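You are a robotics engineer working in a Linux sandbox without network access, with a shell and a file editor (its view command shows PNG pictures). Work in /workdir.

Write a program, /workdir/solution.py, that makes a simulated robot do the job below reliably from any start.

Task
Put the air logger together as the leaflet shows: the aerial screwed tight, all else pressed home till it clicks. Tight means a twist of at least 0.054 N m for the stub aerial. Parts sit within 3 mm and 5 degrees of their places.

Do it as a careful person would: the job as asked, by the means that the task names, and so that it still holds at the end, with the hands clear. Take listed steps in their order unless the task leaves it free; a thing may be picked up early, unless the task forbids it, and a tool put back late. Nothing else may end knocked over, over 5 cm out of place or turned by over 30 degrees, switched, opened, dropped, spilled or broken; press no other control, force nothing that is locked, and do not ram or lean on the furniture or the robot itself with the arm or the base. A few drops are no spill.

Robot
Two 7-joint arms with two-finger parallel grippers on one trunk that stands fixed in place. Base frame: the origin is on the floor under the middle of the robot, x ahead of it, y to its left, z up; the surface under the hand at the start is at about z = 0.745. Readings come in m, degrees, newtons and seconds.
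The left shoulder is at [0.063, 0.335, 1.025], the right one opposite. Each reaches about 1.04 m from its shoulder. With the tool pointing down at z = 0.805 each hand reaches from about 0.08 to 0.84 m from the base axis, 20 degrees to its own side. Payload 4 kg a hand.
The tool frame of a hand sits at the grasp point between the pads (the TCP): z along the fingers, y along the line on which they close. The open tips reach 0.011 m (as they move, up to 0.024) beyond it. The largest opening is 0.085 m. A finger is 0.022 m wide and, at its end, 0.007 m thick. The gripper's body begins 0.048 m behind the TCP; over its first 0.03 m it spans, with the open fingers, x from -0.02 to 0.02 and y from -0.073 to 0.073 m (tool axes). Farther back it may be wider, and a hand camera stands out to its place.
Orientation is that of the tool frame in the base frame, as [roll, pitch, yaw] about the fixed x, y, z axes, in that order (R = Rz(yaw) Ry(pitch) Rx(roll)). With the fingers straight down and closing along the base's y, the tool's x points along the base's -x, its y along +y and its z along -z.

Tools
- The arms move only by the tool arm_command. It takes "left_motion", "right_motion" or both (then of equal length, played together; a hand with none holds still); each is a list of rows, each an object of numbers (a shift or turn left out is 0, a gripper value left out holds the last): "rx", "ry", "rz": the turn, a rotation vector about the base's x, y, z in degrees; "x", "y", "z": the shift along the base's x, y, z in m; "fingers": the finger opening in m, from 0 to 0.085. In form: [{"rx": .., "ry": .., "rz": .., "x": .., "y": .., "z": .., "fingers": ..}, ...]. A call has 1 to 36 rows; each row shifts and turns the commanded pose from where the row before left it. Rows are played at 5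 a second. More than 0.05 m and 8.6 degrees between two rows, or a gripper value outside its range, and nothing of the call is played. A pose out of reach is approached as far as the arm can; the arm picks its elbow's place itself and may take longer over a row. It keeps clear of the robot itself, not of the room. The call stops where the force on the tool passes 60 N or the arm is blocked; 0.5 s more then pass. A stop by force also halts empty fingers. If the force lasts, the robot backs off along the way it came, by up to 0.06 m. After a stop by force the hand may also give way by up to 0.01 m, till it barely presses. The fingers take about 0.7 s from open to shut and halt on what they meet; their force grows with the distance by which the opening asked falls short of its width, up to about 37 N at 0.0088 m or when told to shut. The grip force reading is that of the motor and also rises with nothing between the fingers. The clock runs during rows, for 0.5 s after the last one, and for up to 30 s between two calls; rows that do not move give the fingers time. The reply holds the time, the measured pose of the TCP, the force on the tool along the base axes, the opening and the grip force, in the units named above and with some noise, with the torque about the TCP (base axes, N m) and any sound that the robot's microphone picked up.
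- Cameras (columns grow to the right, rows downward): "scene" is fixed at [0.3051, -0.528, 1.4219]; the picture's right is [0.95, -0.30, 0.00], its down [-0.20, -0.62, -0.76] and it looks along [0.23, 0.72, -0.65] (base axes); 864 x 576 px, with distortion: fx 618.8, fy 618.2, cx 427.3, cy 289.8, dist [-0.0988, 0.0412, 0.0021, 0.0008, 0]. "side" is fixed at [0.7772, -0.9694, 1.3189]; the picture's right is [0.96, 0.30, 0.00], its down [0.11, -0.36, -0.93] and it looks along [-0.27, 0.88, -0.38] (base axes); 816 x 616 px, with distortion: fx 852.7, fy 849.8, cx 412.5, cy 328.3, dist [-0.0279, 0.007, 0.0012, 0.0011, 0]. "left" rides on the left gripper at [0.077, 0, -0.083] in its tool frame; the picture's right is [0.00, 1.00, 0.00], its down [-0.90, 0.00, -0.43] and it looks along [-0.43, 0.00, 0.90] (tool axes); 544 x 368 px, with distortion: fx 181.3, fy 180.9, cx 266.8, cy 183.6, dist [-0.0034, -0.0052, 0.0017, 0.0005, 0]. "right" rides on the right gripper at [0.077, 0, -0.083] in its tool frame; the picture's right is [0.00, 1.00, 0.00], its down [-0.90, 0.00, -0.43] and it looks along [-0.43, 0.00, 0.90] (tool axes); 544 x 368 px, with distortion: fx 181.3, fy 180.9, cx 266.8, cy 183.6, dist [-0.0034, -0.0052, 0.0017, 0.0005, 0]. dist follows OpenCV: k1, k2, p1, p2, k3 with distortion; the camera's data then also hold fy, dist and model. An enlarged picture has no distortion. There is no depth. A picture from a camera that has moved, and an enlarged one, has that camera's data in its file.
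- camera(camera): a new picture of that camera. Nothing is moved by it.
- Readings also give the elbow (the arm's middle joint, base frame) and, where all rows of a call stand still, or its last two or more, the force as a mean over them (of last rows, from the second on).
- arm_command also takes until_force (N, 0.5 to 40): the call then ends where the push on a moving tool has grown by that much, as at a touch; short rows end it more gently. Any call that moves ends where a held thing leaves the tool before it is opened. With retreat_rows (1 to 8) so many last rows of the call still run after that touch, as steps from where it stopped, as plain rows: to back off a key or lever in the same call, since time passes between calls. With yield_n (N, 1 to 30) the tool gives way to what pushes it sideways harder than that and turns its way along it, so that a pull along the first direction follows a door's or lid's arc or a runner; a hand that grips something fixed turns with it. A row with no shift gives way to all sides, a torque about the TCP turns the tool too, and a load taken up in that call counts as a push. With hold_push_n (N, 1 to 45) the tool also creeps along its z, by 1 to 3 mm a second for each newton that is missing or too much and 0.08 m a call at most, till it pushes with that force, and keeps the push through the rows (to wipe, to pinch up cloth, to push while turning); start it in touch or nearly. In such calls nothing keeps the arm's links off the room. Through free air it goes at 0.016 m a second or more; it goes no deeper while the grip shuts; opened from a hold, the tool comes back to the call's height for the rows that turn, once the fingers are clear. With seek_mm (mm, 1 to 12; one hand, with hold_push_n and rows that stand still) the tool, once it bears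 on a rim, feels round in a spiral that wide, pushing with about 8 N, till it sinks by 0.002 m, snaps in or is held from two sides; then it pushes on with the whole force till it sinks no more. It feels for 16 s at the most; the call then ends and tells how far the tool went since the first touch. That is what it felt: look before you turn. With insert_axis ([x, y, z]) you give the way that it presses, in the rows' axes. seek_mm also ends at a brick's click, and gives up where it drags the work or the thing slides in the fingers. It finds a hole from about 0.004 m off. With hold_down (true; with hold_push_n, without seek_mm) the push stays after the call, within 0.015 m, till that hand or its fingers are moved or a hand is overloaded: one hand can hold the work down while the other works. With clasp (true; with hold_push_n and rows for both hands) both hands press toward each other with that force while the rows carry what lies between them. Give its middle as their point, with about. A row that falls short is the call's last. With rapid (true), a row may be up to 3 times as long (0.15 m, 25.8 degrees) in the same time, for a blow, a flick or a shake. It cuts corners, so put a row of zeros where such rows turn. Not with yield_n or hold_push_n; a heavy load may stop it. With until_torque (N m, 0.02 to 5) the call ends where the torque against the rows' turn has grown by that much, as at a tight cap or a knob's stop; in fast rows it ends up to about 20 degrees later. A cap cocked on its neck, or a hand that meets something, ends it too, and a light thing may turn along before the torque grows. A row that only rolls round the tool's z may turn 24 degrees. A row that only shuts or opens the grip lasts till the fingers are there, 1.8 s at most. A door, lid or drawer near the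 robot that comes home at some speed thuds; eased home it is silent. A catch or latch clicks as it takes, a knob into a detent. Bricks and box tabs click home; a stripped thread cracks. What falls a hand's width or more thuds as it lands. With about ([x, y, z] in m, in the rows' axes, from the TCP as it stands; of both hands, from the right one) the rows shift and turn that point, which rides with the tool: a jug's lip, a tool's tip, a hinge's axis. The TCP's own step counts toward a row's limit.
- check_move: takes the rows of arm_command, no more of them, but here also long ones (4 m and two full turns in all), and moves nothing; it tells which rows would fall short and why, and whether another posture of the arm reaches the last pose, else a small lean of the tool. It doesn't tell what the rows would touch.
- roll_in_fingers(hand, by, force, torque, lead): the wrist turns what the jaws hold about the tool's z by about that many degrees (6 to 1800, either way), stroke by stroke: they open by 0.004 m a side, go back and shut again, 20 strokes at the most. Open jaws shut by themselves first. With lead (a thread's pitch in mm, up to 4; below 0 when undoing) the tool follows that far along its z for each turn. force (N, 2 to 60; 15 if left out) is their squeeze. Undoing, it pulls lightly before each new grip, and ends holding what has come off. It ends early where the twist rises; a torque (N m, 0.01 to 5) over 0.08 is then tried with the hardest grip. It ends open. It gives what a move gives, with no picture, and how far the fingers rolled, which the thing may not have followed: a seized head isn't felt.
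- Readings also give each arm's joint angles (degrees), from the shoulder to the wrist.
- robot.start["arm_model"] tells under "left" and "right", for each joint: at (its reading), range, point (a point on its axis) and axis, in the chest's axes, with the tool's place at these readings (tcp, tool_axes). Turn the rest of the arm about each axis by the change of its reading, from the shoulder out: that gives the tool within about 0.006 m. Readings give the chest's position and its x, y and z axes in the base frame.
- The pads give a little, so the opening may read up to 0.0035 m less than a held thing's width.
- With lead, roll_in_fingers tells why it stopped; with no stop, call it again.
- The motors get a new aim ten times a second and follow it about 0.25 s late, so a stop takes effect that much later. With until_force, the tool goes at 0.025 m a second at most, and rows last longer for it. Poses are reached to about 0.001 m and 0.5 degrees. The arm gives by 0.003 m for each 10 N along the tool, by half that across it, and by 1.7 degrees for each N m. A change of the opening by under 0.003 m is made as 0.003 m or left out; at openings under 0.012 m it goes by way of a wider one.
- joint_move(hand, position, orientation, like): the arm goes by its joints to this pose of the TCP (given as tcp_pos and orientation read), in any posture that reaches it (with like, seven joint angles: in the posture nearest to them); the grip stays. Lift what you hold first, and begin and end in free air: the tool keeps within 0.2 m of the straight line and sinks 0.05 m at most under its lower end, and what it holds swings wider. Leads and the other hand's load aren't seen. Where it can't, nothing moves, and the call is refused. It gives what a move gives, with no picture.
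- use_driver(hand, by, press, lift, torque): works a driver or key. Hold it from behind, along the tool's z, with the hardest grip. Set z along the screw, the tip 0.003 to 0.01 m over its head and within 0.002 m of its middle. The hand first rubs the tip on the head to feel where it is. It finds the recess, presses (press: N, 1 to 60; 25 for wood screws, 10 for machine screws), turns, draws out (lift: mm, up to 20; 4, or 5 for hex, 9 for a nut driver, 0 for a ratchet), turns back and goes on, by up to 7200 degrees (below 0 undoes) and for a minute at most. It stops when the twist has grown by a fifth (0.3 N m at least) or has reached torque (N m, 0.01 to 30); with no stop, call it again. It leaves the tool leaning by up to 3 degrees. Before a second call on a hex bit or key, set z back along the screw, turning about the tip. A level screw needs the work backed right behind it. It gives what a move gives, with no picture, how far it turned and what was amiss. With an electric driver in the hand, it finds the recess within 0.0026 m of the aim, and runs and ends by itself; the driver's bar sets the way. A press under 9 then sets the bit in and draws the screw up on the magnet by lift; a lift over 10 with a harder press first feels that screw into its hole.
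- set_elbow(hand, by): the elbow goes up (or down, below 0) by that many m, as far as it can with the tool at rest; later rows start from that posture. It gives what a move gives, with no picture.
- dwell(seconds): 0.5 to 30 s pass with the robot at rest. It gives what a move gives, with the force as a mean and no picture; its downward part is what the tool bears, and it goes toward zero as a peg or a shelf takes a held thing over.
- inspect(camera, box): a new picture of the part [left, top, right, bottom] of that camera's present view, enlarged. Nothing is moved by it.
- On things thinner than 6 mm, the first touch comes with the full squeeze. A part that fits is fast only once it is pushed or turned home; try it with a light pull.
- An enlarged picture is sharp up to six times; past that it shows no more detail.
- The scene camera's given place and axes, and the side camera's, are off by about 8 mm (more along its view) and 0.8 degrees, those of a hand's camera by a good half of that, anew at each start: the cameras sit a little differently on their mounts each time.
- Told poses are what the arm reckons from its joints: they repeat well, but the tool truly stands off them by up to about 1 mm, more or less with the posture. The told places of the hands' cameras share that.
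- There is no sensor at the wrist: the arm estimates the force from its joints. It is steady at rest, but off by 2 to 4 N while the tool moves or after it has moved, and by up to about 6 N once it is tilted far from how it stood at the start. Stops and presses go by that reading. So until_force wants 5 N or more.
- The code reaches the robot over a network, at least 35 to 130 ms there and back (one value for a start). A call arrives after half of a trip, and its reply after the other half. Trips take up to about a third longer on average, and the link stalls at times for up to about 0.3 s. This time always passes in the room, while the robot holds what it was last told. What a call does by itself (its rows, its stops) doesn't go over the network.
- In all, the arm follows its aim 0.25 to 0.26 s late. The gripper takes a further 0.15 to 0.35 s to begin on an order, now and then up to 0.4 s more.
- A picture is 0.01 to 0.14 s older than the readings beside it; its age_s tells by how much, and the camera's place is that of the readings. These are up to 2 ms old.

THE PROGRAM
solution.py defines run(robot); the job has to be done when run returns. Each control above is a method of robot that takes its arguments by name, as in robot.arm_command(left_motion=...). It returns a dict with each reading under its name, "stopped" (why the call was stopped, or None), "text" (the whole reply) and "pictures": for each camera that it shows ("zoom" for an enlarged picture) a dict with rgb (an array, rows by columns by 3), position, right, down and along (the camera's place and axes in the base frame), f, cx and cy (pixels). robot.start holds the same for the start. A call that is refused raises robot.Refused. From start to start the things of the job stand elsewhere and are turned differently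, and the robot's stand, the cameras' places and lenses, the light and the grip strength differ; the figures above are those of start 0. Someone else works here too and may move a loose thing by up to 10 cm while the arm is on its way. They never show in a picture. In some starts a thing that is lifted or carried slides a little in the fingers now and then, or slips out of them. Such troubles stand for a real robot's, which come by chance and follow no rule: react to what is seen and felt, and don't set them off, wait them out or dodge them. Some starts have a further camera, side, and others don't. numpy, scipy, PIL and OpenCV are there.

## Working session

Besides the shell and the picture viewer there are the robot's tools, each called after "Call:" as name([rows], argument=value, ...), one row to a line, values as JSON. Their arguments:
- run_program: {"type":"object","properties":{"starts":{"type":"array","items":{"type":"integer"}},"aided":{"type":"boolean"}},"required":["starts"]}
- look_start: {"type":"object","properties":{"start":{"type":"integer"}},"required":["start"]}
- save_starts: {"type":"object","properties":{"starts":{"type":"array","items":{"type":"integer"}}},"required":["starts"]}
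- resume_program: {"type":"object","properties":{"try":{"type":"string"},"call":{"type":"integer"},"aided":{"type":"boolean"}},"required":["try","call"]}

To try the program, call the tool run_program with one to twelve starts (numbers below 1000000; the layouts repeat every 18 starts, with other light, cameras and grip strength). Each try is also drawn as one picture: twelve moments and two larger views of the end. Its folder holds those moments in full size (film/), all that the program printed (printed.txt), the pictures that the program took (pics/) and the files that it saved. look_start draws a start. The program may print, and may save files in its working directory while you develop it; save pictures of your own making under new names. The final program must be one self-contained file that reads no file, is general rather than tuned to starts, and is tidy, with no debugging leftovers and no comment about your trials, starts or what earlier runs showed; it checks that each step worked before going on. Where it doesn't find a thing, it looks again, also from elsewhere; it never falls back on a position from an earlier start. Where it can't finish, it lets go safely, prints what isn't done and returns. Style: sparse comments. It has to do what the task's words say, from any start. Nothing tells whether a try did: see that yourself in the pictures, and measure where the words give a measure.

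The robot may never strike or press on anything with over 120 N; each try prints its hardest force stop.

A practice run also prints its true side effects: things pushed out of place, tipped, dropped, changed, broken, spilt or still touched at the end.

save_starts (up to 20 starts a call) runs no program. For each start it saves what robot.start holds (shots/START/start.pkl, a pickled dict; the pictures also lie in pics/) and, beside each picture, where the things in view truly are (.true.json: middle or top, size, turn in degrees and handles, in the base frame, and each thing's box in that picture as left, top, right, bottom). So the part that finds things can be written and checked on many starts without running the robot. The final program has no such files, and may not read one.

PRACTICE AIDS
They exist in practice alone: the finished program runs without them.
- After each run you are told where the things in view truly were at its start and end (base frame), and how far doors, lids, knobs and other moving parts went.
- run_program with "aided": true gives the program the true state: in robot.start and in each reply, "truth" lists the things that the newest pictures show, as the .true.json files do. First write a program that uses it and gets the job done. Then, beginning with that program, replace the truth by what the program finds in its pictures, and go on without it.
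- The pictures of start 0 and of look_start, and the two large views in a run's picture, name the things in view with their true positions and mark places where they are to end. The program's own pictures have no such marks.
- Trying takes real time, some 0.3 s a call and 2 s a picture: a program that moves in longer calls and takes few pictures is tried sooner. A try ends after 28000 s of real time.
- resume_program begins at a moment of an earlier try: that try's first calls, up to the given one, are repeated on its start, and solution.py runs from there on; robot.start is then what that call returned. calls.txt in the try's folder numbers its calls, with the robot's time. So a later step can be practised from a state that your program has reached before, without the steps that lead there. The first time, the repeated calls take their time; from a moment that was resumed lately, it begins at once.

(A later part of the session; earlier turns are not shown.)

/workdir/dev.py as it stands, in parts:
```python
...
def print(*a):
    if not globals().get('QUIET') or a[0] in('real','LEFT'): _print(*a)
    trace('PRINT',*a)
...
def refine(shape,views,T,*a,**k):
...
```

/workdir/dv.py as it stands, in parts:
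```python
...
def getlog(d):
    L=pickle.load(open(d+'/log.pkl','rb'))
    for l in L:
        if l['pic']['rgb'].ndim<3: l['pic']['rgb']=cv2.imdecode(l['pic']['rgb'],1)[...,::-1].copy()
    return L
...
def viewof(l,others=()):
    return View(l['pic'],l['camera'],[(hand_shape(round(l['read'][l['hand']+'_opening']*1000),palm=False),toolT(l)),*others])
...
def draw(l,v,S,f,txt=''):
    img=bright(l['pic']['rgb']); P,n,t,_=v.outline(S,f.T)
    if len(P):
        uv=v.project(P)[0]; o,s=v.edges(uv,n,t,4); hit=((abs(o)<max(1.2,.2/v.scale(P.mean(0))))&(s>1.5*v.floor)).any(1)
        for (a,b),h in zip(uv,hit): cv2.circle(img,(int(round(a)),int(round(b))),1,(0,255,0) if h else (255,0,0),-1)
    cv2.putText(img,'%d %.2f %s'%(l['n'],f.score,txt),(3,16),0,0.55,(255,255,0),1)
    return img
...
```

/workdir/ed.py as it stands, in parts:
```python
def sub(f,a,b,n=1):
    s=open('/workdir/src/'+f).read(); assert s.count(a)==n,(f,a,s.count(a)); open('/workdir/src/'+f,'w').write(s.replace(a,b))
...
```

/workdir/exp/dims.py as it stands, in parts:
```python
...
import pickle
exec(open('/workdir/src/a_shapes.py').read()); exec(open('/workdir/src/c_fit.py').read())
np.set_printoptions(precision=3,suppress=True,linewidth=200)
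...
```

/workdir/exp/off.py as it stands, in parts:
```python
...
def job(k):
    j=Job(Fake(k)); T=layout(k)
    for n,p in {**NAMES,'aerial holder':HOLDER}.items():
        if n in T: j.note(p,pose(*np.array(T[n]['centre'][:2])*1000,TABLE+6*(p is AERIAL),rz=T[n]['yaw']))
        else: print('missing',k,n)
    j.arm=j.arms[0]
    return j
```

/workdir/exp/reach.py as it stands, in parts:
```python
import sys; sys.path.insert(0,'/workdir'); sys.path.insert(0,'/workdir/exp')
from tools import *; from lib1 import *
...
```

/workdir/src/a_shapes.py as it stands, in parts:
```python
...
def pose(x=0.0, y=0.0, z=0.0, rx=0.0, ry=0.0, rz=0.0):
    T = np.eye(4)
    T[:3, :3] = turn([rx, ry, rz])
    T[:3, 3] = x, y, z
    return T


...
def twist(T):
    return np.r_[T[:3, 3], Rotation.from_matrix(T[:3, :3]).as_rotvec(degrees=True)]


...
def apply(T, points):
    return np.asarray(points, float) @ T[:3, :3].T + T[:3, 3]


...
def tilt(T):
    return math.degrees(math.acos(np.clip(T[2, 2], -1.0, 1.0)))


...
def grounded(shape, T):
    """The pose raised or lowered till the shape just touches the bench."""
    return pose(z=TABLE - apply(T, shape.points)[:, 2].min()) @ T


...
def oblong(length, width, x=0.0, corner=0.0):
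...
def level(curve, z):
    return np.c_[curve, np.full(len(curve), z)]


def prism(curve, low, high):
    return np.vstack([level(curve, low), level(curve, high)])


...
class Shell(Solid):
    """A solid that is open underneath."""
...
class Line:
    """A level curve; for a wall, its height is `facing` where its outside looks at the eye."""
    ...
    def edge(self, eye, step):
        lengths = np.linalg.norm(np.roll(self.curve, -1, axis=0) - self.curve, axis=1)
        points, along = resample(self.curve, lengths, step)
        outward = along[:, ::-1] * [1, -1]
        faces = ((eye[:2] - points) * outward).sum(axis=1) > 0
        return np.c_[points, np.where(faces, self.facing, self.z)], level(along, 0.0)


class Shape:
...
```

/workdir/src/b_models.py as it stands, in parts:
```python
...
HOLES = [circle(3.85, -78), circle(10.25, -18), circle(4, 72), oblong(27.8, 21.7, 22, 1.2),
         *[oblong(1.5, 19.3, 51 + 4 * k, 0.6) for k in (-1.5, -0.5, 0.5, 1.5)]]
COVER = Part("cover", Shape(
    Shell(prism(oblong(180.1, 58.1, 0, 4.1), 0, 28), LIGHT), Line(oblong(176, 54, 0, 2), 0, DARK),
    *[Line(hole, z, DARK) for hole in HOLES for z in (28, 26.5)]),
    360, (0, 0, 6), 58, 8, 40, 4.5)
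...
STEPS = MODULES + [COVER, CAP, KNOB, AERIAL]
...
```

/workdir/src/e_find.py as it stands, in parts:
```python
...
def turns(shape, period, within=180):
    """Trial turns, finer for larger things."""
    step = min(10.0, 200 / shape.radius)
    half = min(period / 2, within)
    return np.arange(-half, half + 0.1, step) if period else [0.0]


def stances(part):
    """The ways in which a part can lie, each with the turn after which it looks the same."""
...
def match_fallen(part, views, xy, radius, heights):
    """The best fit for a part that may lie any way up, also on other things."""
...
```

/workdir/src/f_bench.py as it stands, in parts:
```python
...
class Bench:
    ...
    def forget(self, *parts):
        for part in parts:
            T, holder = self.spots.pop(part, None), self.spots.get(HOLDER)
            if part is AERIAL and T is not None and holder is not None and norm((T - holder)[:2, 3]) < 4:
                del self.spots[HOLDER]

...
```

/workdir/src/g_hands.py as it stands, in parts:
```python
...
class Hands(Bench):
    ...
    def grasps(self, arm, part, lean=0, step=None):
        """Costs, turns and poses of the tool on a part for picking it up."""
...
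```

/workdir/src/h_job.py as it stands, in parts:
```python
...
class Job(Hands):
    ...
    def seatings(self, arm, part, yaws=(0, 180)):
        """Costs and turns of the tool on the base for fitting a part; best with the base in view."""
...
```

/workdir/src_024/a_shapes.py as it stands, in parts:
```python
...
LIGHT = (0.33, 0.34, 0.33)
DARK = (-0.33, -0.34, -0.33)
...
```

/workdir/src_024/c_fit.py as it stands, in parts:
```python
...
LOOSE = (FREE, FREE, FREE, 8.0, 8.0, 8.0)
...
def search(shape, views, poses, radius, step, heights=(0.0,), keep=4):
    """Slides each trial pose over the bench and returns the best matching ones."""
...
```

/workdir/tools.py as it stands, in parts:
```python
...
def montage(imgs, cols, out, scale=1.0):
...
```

```bash
cd /workdir; cat dv.py dev.py exp/off.py exp/chaos.py build.py sm.sh; ls exp runs
```

```text
import sys,glob,pickle,os; sys.path.insert(0,'/workdir')
from tools import montage, load, truth
for f in sorted(glob.glob('/workdir/src/[a-z]_*.py')): exec(compile(open(f).read(),f,'exec'))
trace=print
np.set_printoptions(precision=2,suppress=True,linewidth=220)
def getlog(d):
    L=pickle.load(open(d+'/log.pkl','rb'))
    for l in L:
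        if l['pic']['rgb'].ndim<3: l['pic']['rgb']=cv2.imdecode(l['pic']['rgb'],1)[...,::-1].copy()
    return L
def toolT(l):
    h=l['hand']; return placed(l['read'][h+'_tcp_pos'],Rotation.from_euler('xyz',l['read'][h+'_orientation'],degrees=True))
def viewof(l,others=()):
    return View(l['pic'],l['camera'],[(hand_shape(round(l['read'][l['hand']+'_opening']*1000),palm=False),toolT(l)),*others])
def bright(im): return (255*(im/225.).clip(0,1)**0.7).astype(np.uint8)
def shown(l,which=-1):
    im=bright(l['pic']['rgb']); last={}
    for f in l['fits']:
        if f['size'] not in last or which==-1 or f['score']>last[f['size']]['score']: last[f['size']]=f
    for f in last.values():
        for (u,v),h in zip(f['uv'].astype(float),f['hit']): cv2.circle(im,(int(round(u)),int(round(v))),1,(0,255,0) if h else (255,0,0),-1)
    t=f"{l['n']} {'/'.join(l['who'][-2:])} "+' '.join('%.2f'%f['score'] for f in last.values())
    cv2.putText(im,t,(3,16),0,0.55,(0,0,0),3); cv2.putText(im,t,(3,16),0,0.55,(255,255,0),1)
    return im
def draw(l,v,S,f,txt=''):
    img=bright(l['pic']['rgb']); P,n,t,_=v.outline(S,f.T)
    if len(P):
        uv=v.project(P)[0]; o,s=v.edges(uv,n,t,4); hit=((abs(o)<max(1.2,.2/v.scale(P.mean(0))))&(s>1.5*v.floor)).any(1)
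        for (a,b),h in zip(uv,hit): cv2.circle(img,(int(round(a)),int(round(b))),1,(0,255,0) if h else (255,0,0),-1)
    cv2.putText(img,'%d %.2f %s'%(l['n'],f.score,txt),(3,16),0,0.55,(255,255,0),1)
    return img
SURVEYS={int(d.split('start')[1]):d for d in glob.glob('/workdir/runs/009_*')+glob.glob('/workdir/runs/010_*')}
NAMES={'logger base':BASE,'battery pack':BATTERY,'dust sensor':DUST,'display module':DISPLAY,'gas sensor':GAS,'logger cover':COVER,'inlet cap':CAP,'menu knob':KNOB,'stub aerial':AERIAL}
if __name__=='__main__':
    L=getlog(glob.glob('/workdir/runs/'+sys.argv[1]+'*')[0]); a=sys.argv[2:]
    want=[]
    for x in a:
        if '-' in x: p,q=x.split('-'); want+=range(int(p),int(q)+1)
        else: want.append(int(x))
    ims=[shown(l) for l in L if l['n'] in want]; n=len(ims)
    montage(ims,2 if n<=4 else 3 if n<=9 else 4 if n<=16 else 5,'/workdir/pics/m.png',1 if n<=4 else 0.85 if n<=9 else 0.7 if n<=16 else 0.56)

# ================================================================ DEV
import pickle as _pk, time as _time, sys as _sys, traceback as _tb
np.set_printoptions(precision=2,suppress=True,linewidth=220)
class Dev:
    log=[]; truth={}; n=0; last={}; out=open('trace.txt','w'); notes=[]
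_print=print
def trace(*a): _print(*a,file=Dev.out,flush=True)
def print(*a):
    if not globals().get('QUIET') or a[0] in('real','LEFT'): _print(*a)
    trace('PRINT',*a)
class Proxy:
    def __init__(s,r):
        s._r=r; s.start=r.start; s.Refused=r.Refused; s._note(r.start)
    def _note(s,r):
        for k,v in r.items():
            if k not in('pictures','text'): Dev.last[k]=v
        for x in r.get('truth') or []: Dev.truth[x['name']]=x
    def __getattr__(s,k):
        f=getattr(s._r,k)
        def g(**a):
            who=[x.name for x in _tb.extract_stack()[:-1] if x.name not in('g','call','play','move','go','run','_run','_run_code','<module>','<genexpr>','<listcomp>','wrapped','__call__')][-3:]
            try: r=f(**a)
            except s.Refused as e:
                print('REFUSED',k,e,a.get('hand'),np.round(a.get('position',0),3),np.round(a.get('orientation',0))); raise
            s._note(r); Dev.n+=1
            if k=='inspect':
                p=dict(r['pictures']['zoom']); p['rgb']=cv2.imencode('.jpg',p['rgb'][...,::-1],[cv2.IMWRITE_JPEG_QUALITY,97,cv2.IMWRITE_JPEG_SAMPLING_FACTOR,cv2.IMWRITE_JPEG_SAMPLING_FACTOR_444])[1]
                Dev.log.append(dict(n=Dev.n,who=who,pic=p,hand=a['camera'],read={k:v for k,v in Dev.last.items() if k.startswith(a['camera'])},truth=dict(Dev.truth),fits=[]))
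            else:
                h=a.get('hand') or [x for x in('left','right') if x+'_motion' in a][0] if k!='dwell' else 'left'
                opt={k:v for k,v in a.items() if k not in('hand','position','orientation','like') and not k.endswith('_motion')}
                ex={k:v for k,v in r.items() if v and not k.startswith(("left_","right_","chest","stopped","left joints","right joints")) and k not in('pictures','text','truth','clock')}
                trace(f"  [{Dev.n}] {r['clock']:.0f}s {'/'.join(who[-2:])} {h[0]} {np.array(r[h+'_tcp_pos'])*1000} {r[h+'_orientation']} o={r[h+'_opening']*1000:.1f} F={r[h+'_force']}",opt or '',
                      ('q=%s'%np.round(r[h+'_joint angles']).astype(int)+(' LIKE %s'%np.round(a['like']) if abs(np.array(a['like'])-r[h+'_joint angles']).max()>8 else '')) if k=='joint_move' else '',('STOP '+r['stopped'][:110]) if r['stopped'] else '',ex or '')
            return r
        return g
_View=View
class View(_View):
    def __init__(s,*a,**k):
        _View.__init__(s,*a,**k); s.entry=Dev.log[-1] if Dev.log else None
        if s.entry is not None: s.entry['camera']=s.camera
_refine=refine
def refine(shape,views,T,*a,**k):
    f=_refine(shape,views,T,*a,**k)
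    for v in views:
        if getattr(v,'entry',None) is None: continue
        P,n,t,_=v.outline(shape,f.T)
        if len(P):
            uv=v.project(P)[0]; o,st=v.edges(uv,n,t,3)
            v.entry['fits'].append(dict(uv=uv.astype(np.float16),hit=((abs(o)<1.2)&(st>1.5*v.floor)).any(1),score=f.score,T=f.T,T0=T,size=tuple(shape.high-shape.low)))
    return f
TRUE={BASE:'logger base',BATTERY:'battery pack',DUST:'dust sensor',DISPLAY:'display module',GAS:'gas sensor',COVER:'logger cover',CAP:'inlet cap',KNOB:'menu knob',AERIAL:'stub aerial',HOLDER:'aerial holder'}
def dev_true(part,T):
    t=Dev.truth.get(TRUE[part])
    if not t: return ''
    return 'true-est %s tilt %s'%(np.array(t['centre'])*1000-apply(T,part.shape.middle),t['tilt'])
def dev_seat(part):
    t,b=Dev.truth.get(TRUE[part]),Dev.truth.get('logger base')
    if not t: return ''
    B=pose(*np.array(b['centre'][:2])*1000,TABLE,rz=b['yaw'])
    return 'seat err %s tilt %s'%(apply(inverse(B),np.r_[t['centre'][:2],t['foot_top_z'][0]]*1000)-part.seat,t['tilt'])
_run=run
def run(robot):
    t=_time.time(); c=_time.process_time()
    try: _run(Proxy(robot))
    except BaseException: _tb.print_exc(file=_sys.stdout)
    print('real',round(_time.time()-t),'cpu',round(_time.process_time()-c),'pictures',len(Dev.log))
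    _pk.dump(Dev.log,open('log.pkl','wb'))
import sys; sys.path.insert(0,'/workdir')
from dv import *
import json,re
class Fake:
    Refused=KeyError
    def __init__(s,k): s.start=pickle.load(open(f'/workdir/shots/{k}/start.pkl','rb'))
def layout(k):
    T={}
    for f in glob.glob(f'/workdir/shots/{k}/**/*.true.json',recursive=True):
        d=json.load(open(f)); d=d if isinstance(d,list) else d.get('things',d)
        for x in d: T[x['name']]=x
    return T
def job(k):
    j=Job(Fake(k)); T=layout(k)
    for n,p in {**NAMES,'aerial holder':HOLDER}.items():
        if n in T: j.note(p,pose(*np.array(T[n]['centre'][:2])*1000,TABLE+6*(p is AERIAL),rz=T[n]['yaw']))
        else: print('missing',k,n)
    j.arm=j.arms[0]
    return j
class Chaos: part=None; stage=None; done=set(); rng=None
def _drop(arm,toward=None):
    part=arm.held; Chaos.part=None; arm.held=None
    d=np.zeros(3) if toward is None else toward/max(norm(toward),1e-6)*0.018
    rows=[dict(x=d[0],y=d[1],z=d[2]) for _ in range(4)]; rows[0]['fingers']=(arm.opening+5)/1000
    try: arm.play(rows+[{}]*3)
    except Slipped: pass
    arm.aim=arm.tool; arm.go(pose(z=60)@arm.aim); arm.fingers(60); arm.look(None)
    t=Dev.truth.get(TRUE[part]); trace('DROPPED',part.name,Chaos.stage,t['centre'],'tilt',t['tilt'],'tool',arm.tool[:3,3])
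    raise Slipped(part,'drop %s %s'%(Chaos.stage,t['tilt']))
_travel,_fit,_come=Arm.travel,Job.fit,Job.come_in
def travel(arm,goal,room,play=12):
    if Chaos.part and Chaos.stage=='carry' and arm.held:
        legs=arm.route(goal,room,play)
        if legs:
            end=legs[0][1]; s=Chaos.rng.uniform(0.05,0.85); q=arm.joints+s*(end-arm.joints)
            T,U=arm.chain(q)[0],arm.chain(q+0.1*(end-arm.joints))[0]
            arm.call('joint_move',hand=arm.hand,position=(T[:3,3]/1000).tolist(),orientation=Rotation.from_matrix(T[:3,:3]).as_euler('xyz',degrees=True).tolist(),like=q.tolist()); arm.aim=arm.tool
            _drop(arm,(U-T)[:3,3]*[1,1,0])
    return _travel(arm,goal,room,play)
def come_in(self,part,goal):
    if Chaos.part and Chaos.stage=='base':
        _come(self,part,self.aside(goal,self.offset(part)[1]*Chaos.rng.uniform(-0.3,0.9))); _drop(self.arm)
    return _come(self,part,goal)
def fit(self,part):
    if part not in Chaos.done:
        Chaos.done.add(part); Chaos.part=part; Chaos.stage=Chaos.rng.choice(['lift','carry','base'],p=[.15,.55,.3])
        if Chaos.stage=='lift':
            self.arm.go(pose(z=Chaos.rng.uniform(0,35))@self.arm.aim); _drop(self.arm)
    return _fit(self,part)
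Arm.travel,Job.fit,Job.come_in=travel,fit,come_in
def run(robot):
    job=Job(robot); Chaos.rng=np.random.default_rng(int(robot.start['pictures']['left']['rgb'].sum()))
    left=job.assemble(); job.withdraw(); print('LEFT',[p.name for p in left])
QUIET=True
import sys,glob
parts=sorted(glob.glob('/workdir/src/[a-z]_*.py'))
src=''.join(open(p).read().rstrip('\n')+'\n\n\n' for p in parts).rstrip('\n')+'\n'
for a in sys.argv[1:]:
    if a.endswith('.py'): src+='\n'+open(a).read()
if 'final' not in sys.argv: src+=open('/workdir/dev.py').read()
open('/workdir/solution.py','w').write(src); compile(src,'solution.py','exec'); print(len(src.splitlines()),'lines')
#!/bin/bash
# one line per event of a run's traces
for d in runs/$1*; do echo "== $d"; grep -E '^(PRINT|DROPPED|shift|examine|upended)' $d/trace.txt | python -c "
import sys,re
out=[]
for l in sys.stdin:
    l=l.strip()
    if l.startswith('DROPPED'): m=re.match(r'DROPPED (.*) (\w+) \[(.*?)\] tilt (\S+)',l); out.append('\n  %s %s z%s t%s:'%(m[1],m[2],m[3].split(',')[2],m[4]))
    elif l.startswith('examine'): m=re.match(r'examine .*?\] (\S+) \[.*?\] tilt (\d+)(?: true-est \[(.*?)\] tilt (\d+))?',l); e=max(abs(float(x)) for x in m[3].split()) if m[3] else -1; out.append('ex(%s t%s/%s e%.0f)'%(m[1],m[2],m[4],e))
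    elif l.startswith('shift'): p=l.split(); out.append('sh(%s%s c%.0f)'%(p[1][0],p[2],float(p[4])))
    elif l.startswith('upended'): out.append('UPENDED')
    elif ': drop ' not in l: out.append('{'+l[6:70]+'}')
print(' '.join(out))"; done
exp:
ba.pkl
ba.py
chaos.py
collect.py
d1.pkl
dims.py
dims2.py
head.py
lib0.py
lib1.py
off.py
reach.py
scale.py
scale2.py
t1.py
t10.py
t11.py
t12.py
t13.py
t14.py
t15.py
t16.py
t17.py
t18.py
t2.py
t3.py
t4.py
t5.py
t6.py
t7.py
t8.py
t9.py

runs:
002_start0
003_start0
004_start0
005_start0
006_start0
007_start0
008_start0
009_start1
009_start10
009_start11
009_start12
009_start2
009_start3
009_start4
009_start5
009_start6
009_start7
009_start8
009_start9
010_start0
010_start13
010_start14
010_start15
010_start16
010_start17
011_start3
012_start3
013_start3
014_start3
015_start3
016_start3
017_start3
018_start0
018_start1
018_start2
019_start2
019_start4
019_start6
019_start7
020_start0
020_start1
021_start4
021_start6
022_start6
023_start6
024_start4
024_start5
024_start8
024_start9
025_start10
025_start11
025_start12
025_start13
025_start3
025_start6
026_start0
026_start1
026_start14
026_start15
026_start16
026_start17
026_start2
026_start7
```

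```bash
cd /workdir; cat > exp/t19.py <<'E'
import sys; sys.path.insert(0,'/workdir')
from dv import *
L=getlog('/workdir/runs/026_start1')
ls=[l for l in L if l['n'] in (304,306,308)]
views=[viewof(l) for l in ls]
t=ls[-1]['truth']['logger cover']; print(t)
xy=np.array(t['centre'][:2])*1000
shape=COVER.shape
for stance,period in stances(COVER):
    trials=[grounded(shape,pose(*xy,rz=yaw)@stance@pose(*-shape.middle)) for yaw in turns(shape,period)[::2]]
    r=search(shape,views,trials,45,3.0,(0,),keep=3)
    for f in r:
        g=refine(shape,views,f.T,LOOSE,reaches=(4,3,1.5,.7,.4))
        print(round(f.score,3),twist(f.T),'->',round(g.score,2),twist(g.T),tilt(g.T),apply(g.T,shape.points)[:,2].min())
    g=refine(shape,views,r[0].T,LOOSE,reaches=(4,3,1.5,.7,.4))
montage([draw(l,v,shape,g) for l,v in zip(ls,views)],3,'/workdir/pics/m.png',1)
E
python exp/t19.py
```

```text
{'name': 'logger cover', 'centre': [0.333, 0.087, 0.759], 'size': [0.18, 0.058, 0.028], 'yaw': 87.0, 'tilt': 180, 'foot_top_z': [0.745, 0.773]}
0.44 [333.    87.   745.     0.     0.    86.34] -> 0.53 [333.76  86.91 745.19  -0.75  -0.58  86.96] 0.8647136826106132 744.6267713345103
0.389 [333.    87.   745.    -0.    -0.   -91.22] -> 0.53 [333.77  86.85 745.2    0.71  -0.78 -93.03] 0.9388759938157983 744.694399295351
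0.374 [333.    87.   745.    -0.    -0.   -95.45] -> 0.53 [333.77  86.85 745.2    0.7   -0.77 -93.03] 0.9338072505602488 744.6956502553338
0.36 [ 333.     69.    773.   -123.15  131.28    0.  ] -> 0.29 [ 332.6    69.31  775.18  122.42 -129.17   -2.98] 177.22001709220257 745.59116522753
0.353 [333.    87.   773.   128.63 125.92  -0.  ] -> 0.42 [ 333.45   87.42  775.57 -129.53 -122.63    1.66] 178.05672254188667 746.1091856810754
0.344 [ 333.     69.    773.   -127.91  126.65    0.  ] -> 0.27 [ 332.43   68.17  774.19 -124.02  130.4     1.48] 179.05792017791543 744.8341271126172
```

View /workdir/pics/m.png

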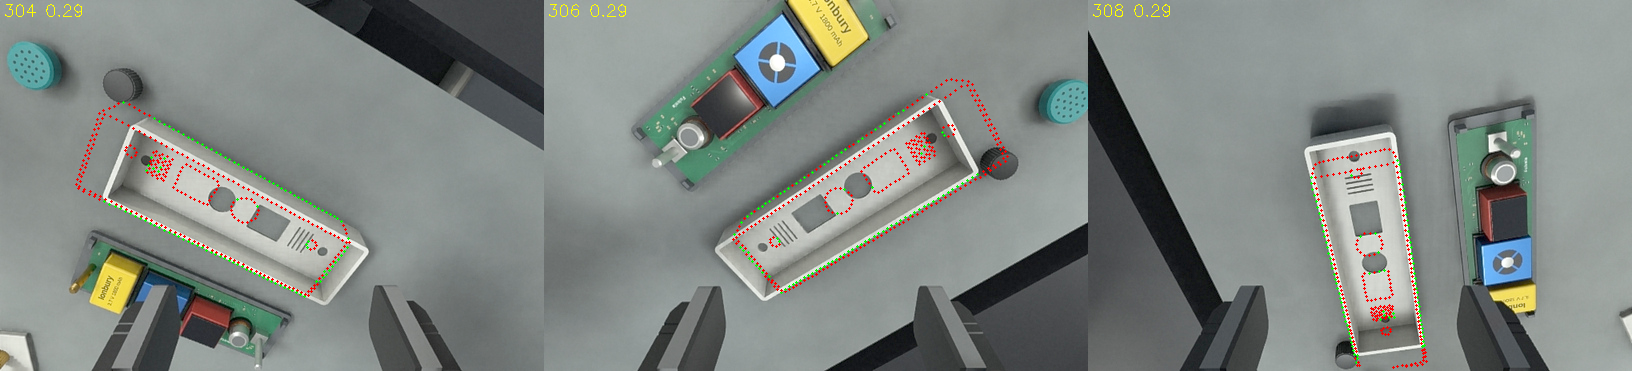

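```bash
cd /workdir; cat > exp/t19.py <<'E'
import sys; sys.path.insert(0,'/workdir')
from dv import *
L=getlog('/workdir/runs/026_start1')
ls=[l for l in L if l['n'] in (304,306,308)]
views=[viewof(l) for l in ls]
t=ls[-1]['truth']['logger cover']; print(t)
xy=np.array(t['centre'][:2])*1000
shape=COVER.shape
ims=[]
for yaw in (87,267):
    T=grounded(shape,pose(*xy,rz=yaw)@pose(ry=180)@pose(*-shape.middle))
    g=refine(shape,views,T,LOOSE,reaches=(4,3,1.5,.7,.4))
    print(search(shape,views,[T],1,3.0,keep=1)[0].score,g.score,twist(g.T))
    ims+=[draw(l,v,shape,g) for l,v in zip(ls,views)]
montage(ims,3,'/workdir/pics/m.png',1.2)
E
python exp/t19.py
```

```text
{'name': 'logger cover', 'centre': [0.333, 0.087, 0.759], 'size': [0.18, 0.058, 0.028], 'yaw': 87.0, 'tilt': 180, 'foot_top_z': [0.745, 0.773]}
0.34749787203125804 0.3333333333333333 [ 333.29   86.9   773.22 -123.37  130.09   -1.21]
0.3422087848079692 0.4207089552238806 [ 333.46   87.42  775.58 -129.51 -122.61    1.7 ]
```

View /workdir/pics/m.png

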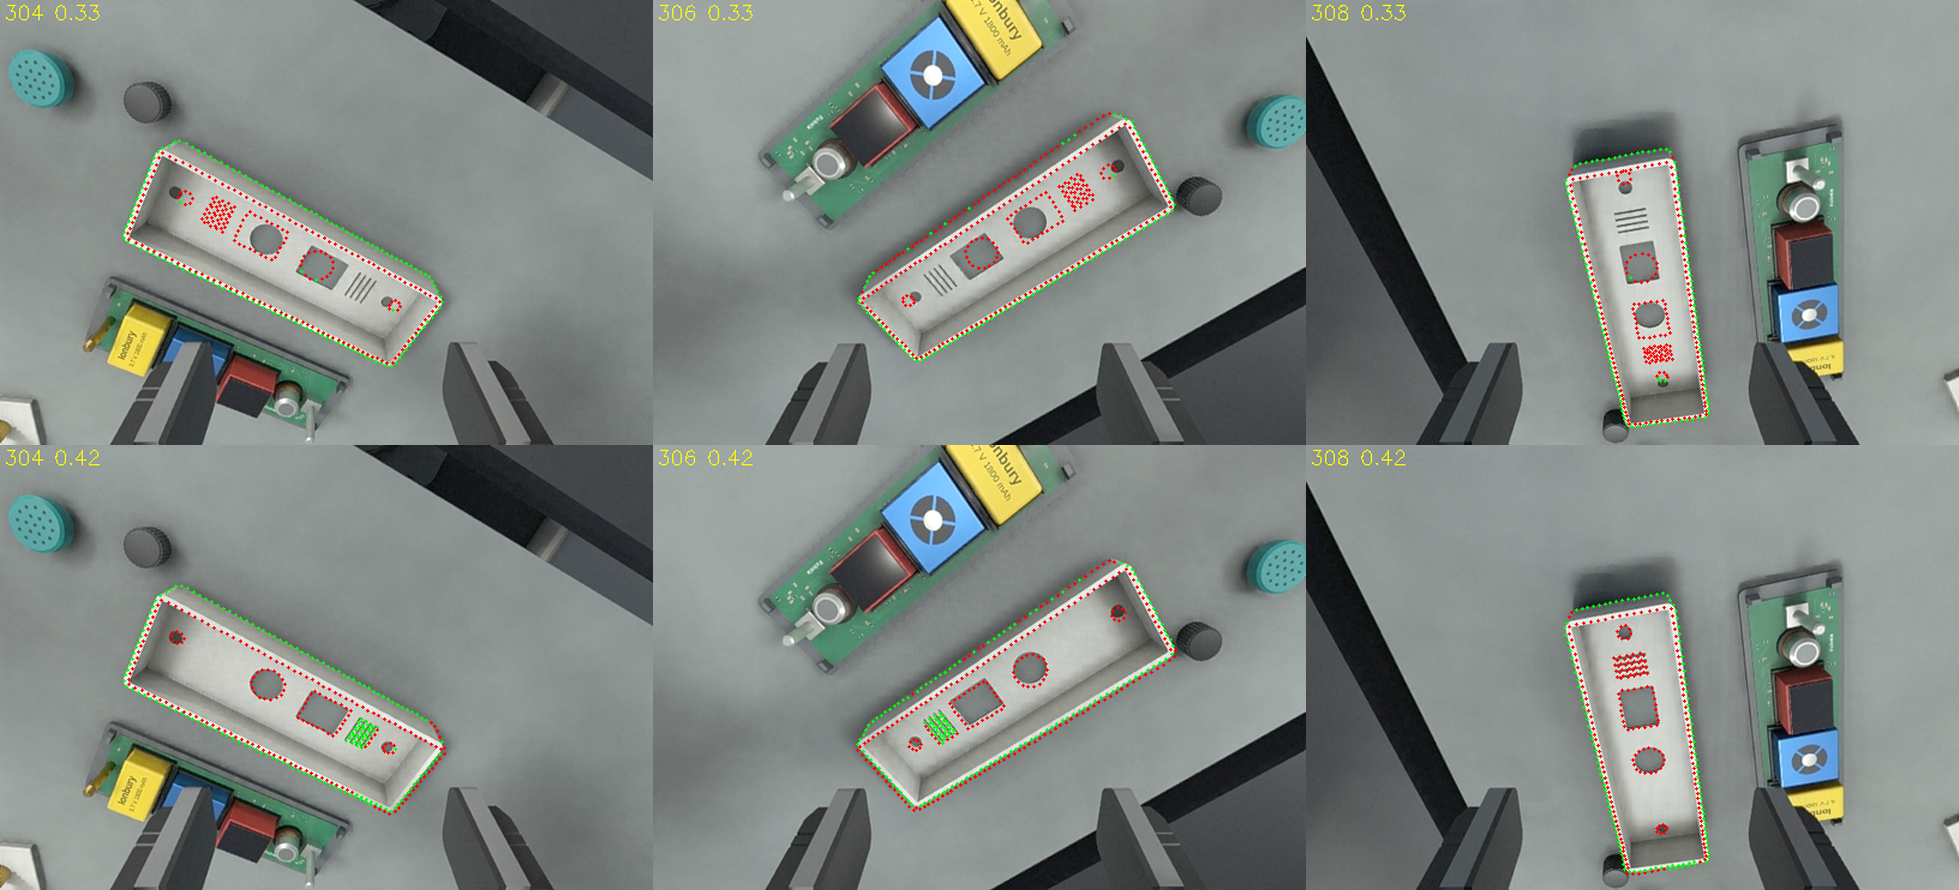

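```bash
cd /workdir; python - <<'E'
from ed import *
sub('a_shapes.py',"""        return np.c_[points, np.where(faces, self.facing, self.z)], level(along, 0.0)""",
"""        sense = 1 if eye[2] > self.z else -1
        return np.c_[points, np.where(faces, self.facing, self.z)], level(sense * along, 0.0)""")
E
cat ed.py
cat > exp/t19.py <<'E'
import sys,time; sys.path.insert(0,'/workdir')
from dv import *
ims=[]
for run,ns in (('026_start1',(304,306,308)),('026_start7',(332,334,336))):
    L=getlog('/workdir/runs/'+run)
    ls=[l for l in L if l['n'] in ns]
    views=[viewof(l) for l in ls]
    t=ls[-1]['truth']['logger cover']; print(t)
    xy=np.array(t['centre'][:2])*1000+[20,-15]
    t0=time.time(); g=match_fallen(COVER,views,xy,45,range(0,48,7)); print(g.score,twist(g.T),tilt(g.T),time.time()-t0)
    ims+=[draw(l,v,COVER.shape,g) for l,v in zip(ls,views)]
montage(ims,3,'/workdir/pics/m.png',1)
E
python exp/t19.py
```

```text
def sub(f,a,b,n=1):
    s=open('/workdir/src/'+f).read(); assert s.count(a)==n,(f,a,s.count(a)); open('/workdir/src/'+f,'w').write(s.replace(a,b))
def between(f,a,b,new):
    s=open('/workdir/src/'+f).read(); i=s.index(a); j=s.index(b,i) if b else len(s); open('/workdir/src/'+f,'w').write(s[:i]+new+s[j:])
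{'name': 'logger cover', 'centre': [0.333, 0.087, 0.759], 'size': [0.18, 0.058, 0.028], 'yaw': 87.0, 'tilt': 180, 'foot_top_z': [0.745, 0.773]}
fallen (0.7, 179) (0.7, 179) (0.69, 179) (0.69, 179) (0.69, 179) (0.69, 179) (0.68, 179) (0.68, 179)
0.6957746478873239 [333.09  86.83 773.25 129.9  123.15   1.62] 178.56117909211036 91.72512626647949
{'name': 'logger cover', 'centre': [0.596, 0.272, 0.759], 'size': [0.18, 0.058, 0.028], 'yaw': -20.0, 'tilt': 180, 'foot_top_z': [0.745, 0.773]}
fallen (0.78, 178) (0.78, 178) (0.78, 178) (0.78, 178) (0.78, 178) (0.78, 178) (0.78, 179) (0.78, 179)
0.7841020608439647 [ 595.48  271.98  772.71 -175.84   30.79   -0.49] 178.48214389529508 71.4607241153717
```

View /workdir/pics/m.png

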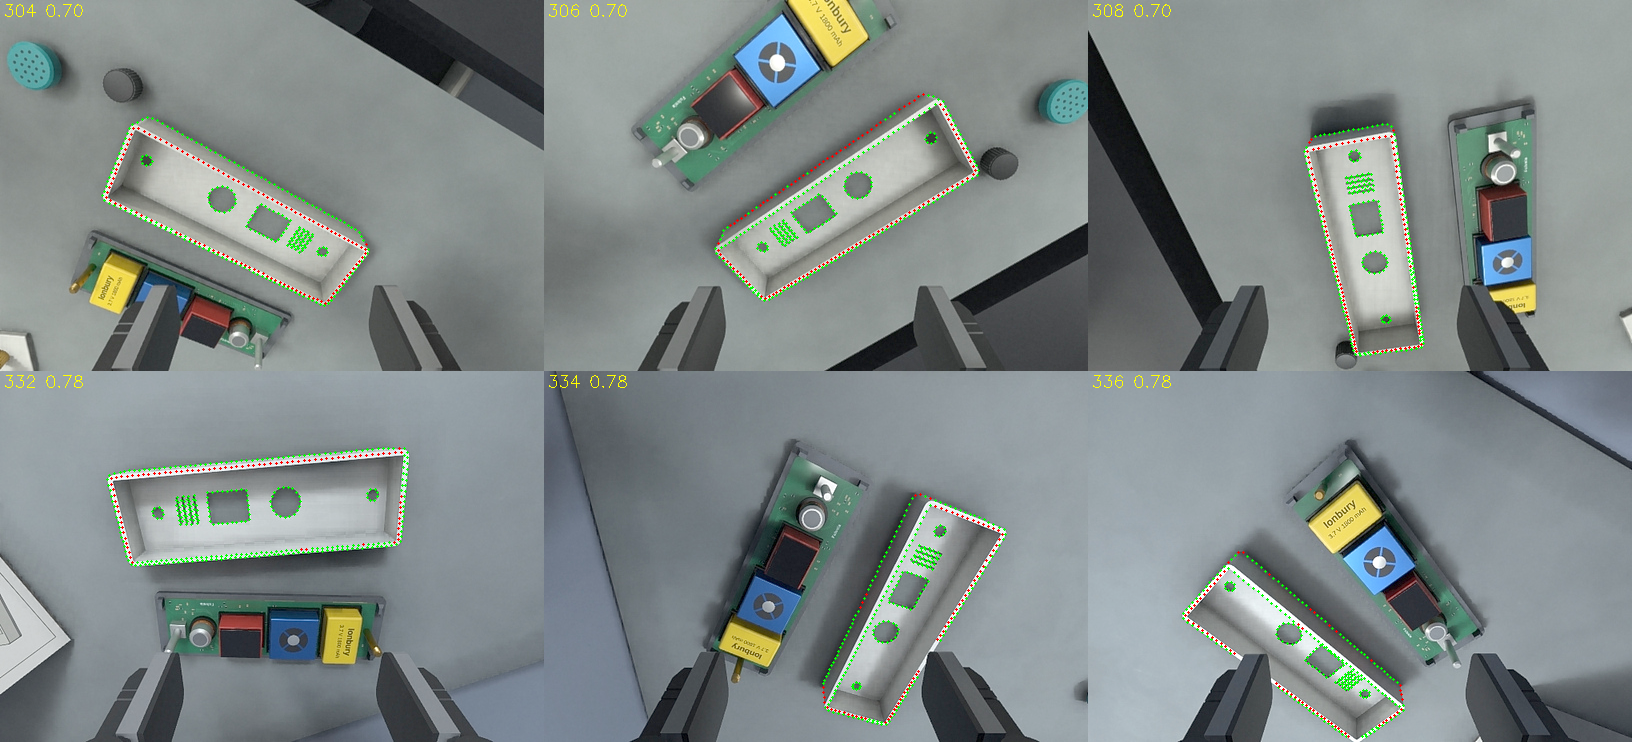

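```bash
cd /workdir; cat > exp/t19.py <<'E'
import sys,time; sys.path.insert(0,'/workdir')
from dv import *
data=[]
for run,ns,T in (('026_start1',(304,306,308),pose(333.09,86.83,773.25,129.9,123.15,1.62)),('026_start7',(332,334,336),pose(595.48,271.98,772.71,-175.84,30.79,-0.49))):
    L=getlog('/workdir/runs/'+run)
    data.append(([viewof(l) for l in L if l['n'] in ns],T))
for w in (2,2.5,3,3.5):
  for zi in (26.5,26,25.5,25):
    S=Shape(Shell(prism(oblong(180.1, 58.1, 0, 4.1), 0, 28), LIGHT), Line(oblong(180-2*w, 58-2*w, 0, 4-w), 0, DARK),*[Line(hole, z, DARK) for hole in HOLES for z in (28, zi)])
    fs=[refine(S,v,T,LOOSE) for v,T in data]
    print(w,zi,[(round(f.score,2),round(tilt(f.T),1),round(f.T[2,3],1)) for f in fs])
E
python exp/t19.py
```

```text
2 26.5 [(0.69, 178.6, np.float64(773.3)), (0.78, 178.5, np.float64(772.7))]
2 26 [(0.73, 178.4, np.float64(773.0)), (0.79, 178.3, np.float64(772.4))]
2 25.5 [(0.76, 178.1, np.float64(772.7)), (0.8, 178.1, np.float64(772.1))]
2 25 [(0.77, 177.8, np.float64(772.3)), (0.82, 177.9, np.float64(771.8))]
2.5 26.5 [(0.9, 179.1, np.float64(773.1)), (0.92, 179.3, np.float64(772.7))]
2.5 26 [(0.89, 179.0, np.float64(772.9)), (0.92, 179.2, np.float64(772.5))]
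2.5 25.5 [(0.89, 178.9, np.float64(772.7)), (0.92, 179.0, np.float64(772.3))]
2.5 25 [(0.89, 178.7, np.float64(772.5)), (0.91, 178.8, np.float64(772.1))]
3 26.5 [(0.96, 179.7, np.float64(773.2)), (0.97, 180.0, np.float64(772.7))]
3 26 [(0.96, 179.7, np.float64(773.1)), (0.97, 179.9, np.float64(772.7))]
3 25.5 [(0.96, 179.6, np.float64(772.9)), (0.97, 179.9, np.float64(772.6))]
3 25 [(0.96, 179.6, np.float64(772.9)), (0.97, 179.9, np.float64(772.5))]
3.5 26.5 [(0.95, 179.4, np.float64(773.4)), (0.97, 179.5, np.float64(772.9))]
3.5 26 [(0.96, 179.5, np.float64(773.3)), (0.97, 179.6, np.float64(772.8))]
3.5 25.5 [(0.96, 179.5, np.float64(773.2)), (0.98, 179.7, np.float64(772.7))]
3.5 25 [(0.96, 179.5, np.float64(773.1)), (0.97, 179.7, np.float64(772.6))]
```

```bash
cd /workdir; python - <<'E'
from ed import *
sub('b_models.py',"Line(oblong(176, 54, 0, 2), 0, DARK)","Line(oblong(174, 52, 0, 1), 0, DARK)")
sub('b_models.py',"for z in (28, 26.5)","for z in (28, 26)")
E
ls shots; nproc; cat > exp/t20.py <<'E'
import sys; sys.path.insert(0,'/workdir/exp')
from off import *
from multiprocessing import Pool
def one(k):
    j=job(k); out=[]
    for part in STEPS:
        best=[]
        for arm in j.arms:
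            gs=list(j.grasps(arm,part)); plans=[]
            for c,yaw,g in gs:
                later=min(j.seatings(arm,part,[yaw] if part is COVER else (0,180)),default=None) if part is COVER or not plans else later
                if later: plans.append((round(c),round(later[0])))
            best.append((round(min([g[0] for g in gs],default=-1)),min(plans,default=None)))
        ok=[b[1] for b in best if b[1] and b[1][0]<60]
        out.append(f"{part.name[:4]}:"+('L' if best[0][1] and best[0][1][0]<60 else 'R' if ok else 'X')+(str(ok[0]) if ok else str(best)))
        j.forget(part); j.fitted+=(part,)
    return f"{k} far {j.room.far:.0f} "+' '.join(out).replace(', ',',')
for r in Pool(4).map(one,range(18)): print(r)
E
time OMP_NUM_THREADS=1 python exp/t20.py
```

```text
0
1
10
11
12
13
14
15
16
17
2
3
4
5
6
7
8
9
2
missing 15 aerial holder
missing 7 aerial holder
0 far 714 batt:L(1,-20) dust:L(1,-20) disp:L(3,-20) gas :L(1,-20) cove:L(1,0) inle:L(0,-20) menu:L(0,-20) aeri:L(1,-3)
1 far 604 batt:L(2,-20) dust:L(1,-20) disp:L(2,-20) gas :L(0,-20) cove:L(2,174) inle:L(0,-20) menu:L(0,-20) aeri:L(2,-20)
2 far 660 batt:L(2,-20) dust:L(5,-20) disp:L(2,-20) gas :L(0,-20) cove:L(1,0) inle:L(0,-20) menu:L(0,-20) aeri:L(1,-20)
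3 far 597 batt:L(1,-20) dust:L(1,-20) disp:L(2,-20) gas :L(0,-20) cove:L(1,0) inle:L(0,-20) menu:L(0,-20) aeri:L(2,-10)
4 far 656 batt:L(5,-20) dust:L(1,-20) disp:R(1,-20) gas :R(0,-20) cove:L(1,0) inle:L(0,-20) menu:R(0,-20) aeri:L(2,-2)
5 far 667 batt:L(1,-20) dust:L(1,-20) disp:L(1,-20) gas :L(0,-20) cove:L(1,0) inle:L(0,-20) menu:L(0,-20) aeri:L(2,-20)
6 far 683 batt:L(1,-20) dust:L(0,-20) disp:L(3,-20) gas :L(0,-20) cove:L(3,0) inle:X[(-1,None),(0,None)] menu:L(5,-20) aeri:L(1,10)
7 far 774 batt:L(2,-20) dust:L(1,-20) disp:L(0,-20) gas :L(0,-20) cove:L(2,0) inle:L(0,-20) menu:X[(-1,None),(-1,None)] aeri:L(0,-1)
8 far 697 batt:L(1,-20) dust:L(1,-20) disp:L(1,-20) gas :L(0,-20) cove:L(2,0) inle:L(0,-20) menu:L(1,-20) aeri:L(2,-15)
9 far 560 batt:L(3,-20) dust:L(1,-20) disp:L(9,-20) gas :L(1,-20) cove:L(2,33) inle:L(0,-20) menu:L(1,-20) aeri:L(2,6)
10 far 665 batt:L(3,-20) dust:L(1,-20) disp:L(2,-20) gas :L(0,-20) cove:L(2,0) inle:L(1,-20) menu:L(1,-20) aeri:L(2,-20)
11 far 646 batt:L(1,-20) dust:L(2,-20) disp:L(2,-20) gas :L(0,-20) cove:L(2,0) inle:L(0,-20) menu:L(0,-20) aeri:L(2,10)
12 far 662 batt:L(0,-20) dust:L(1,-20) disp:L(1,-20) gas :L(0,-20) cove:L(3,0) inle:L(0,-20) menu:L(1,-20) aeri:L(2,-20)
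13 far 608 batt:L(3,-20) dust:L(1,-20) disp:L(3,-20) gas :L(0,-20) cove:L(1,0) inle:L(4,-20) menu:L(0,-20) aeri:L(2,6)
14 far 625 batt:X[(-1,None),(-1,None)] dust:L(0,-20) disp:L(3,-20) gas :L(0,-20) cove:L(1,0) inle:L(0,-20) menu:L(1,-20) aeri:L(2,-3)
15 far 645 batt:L(2,-20) dust:L(0,-20) disp:L(6,-20) gas :L(2,-20) cove:L(1,0) inle:L(0,-20) menu:L(0,-20) aeri:L(0,15)
16 far 561 batt:L(3,-20) dust:L(1,-20) disp:L(8,-20) gas :L(0,-20) cove:X[(-1,None),(136,(136,0))] inle:L(0,-20) menu:R(9,-9) aeri:L(2,-20)
17 far 567 batt:L(1,-20) dust:X[(-1,None),(62,(62,-20))] disp:L(0,-20) gas :L(0,-20) cove:L(18,0) inle:L(1,-20) menu:L(0,-20) aeri:L(2,-4)
real	0m25.865s
user	0m46.247s
sys	0m0.777s
```

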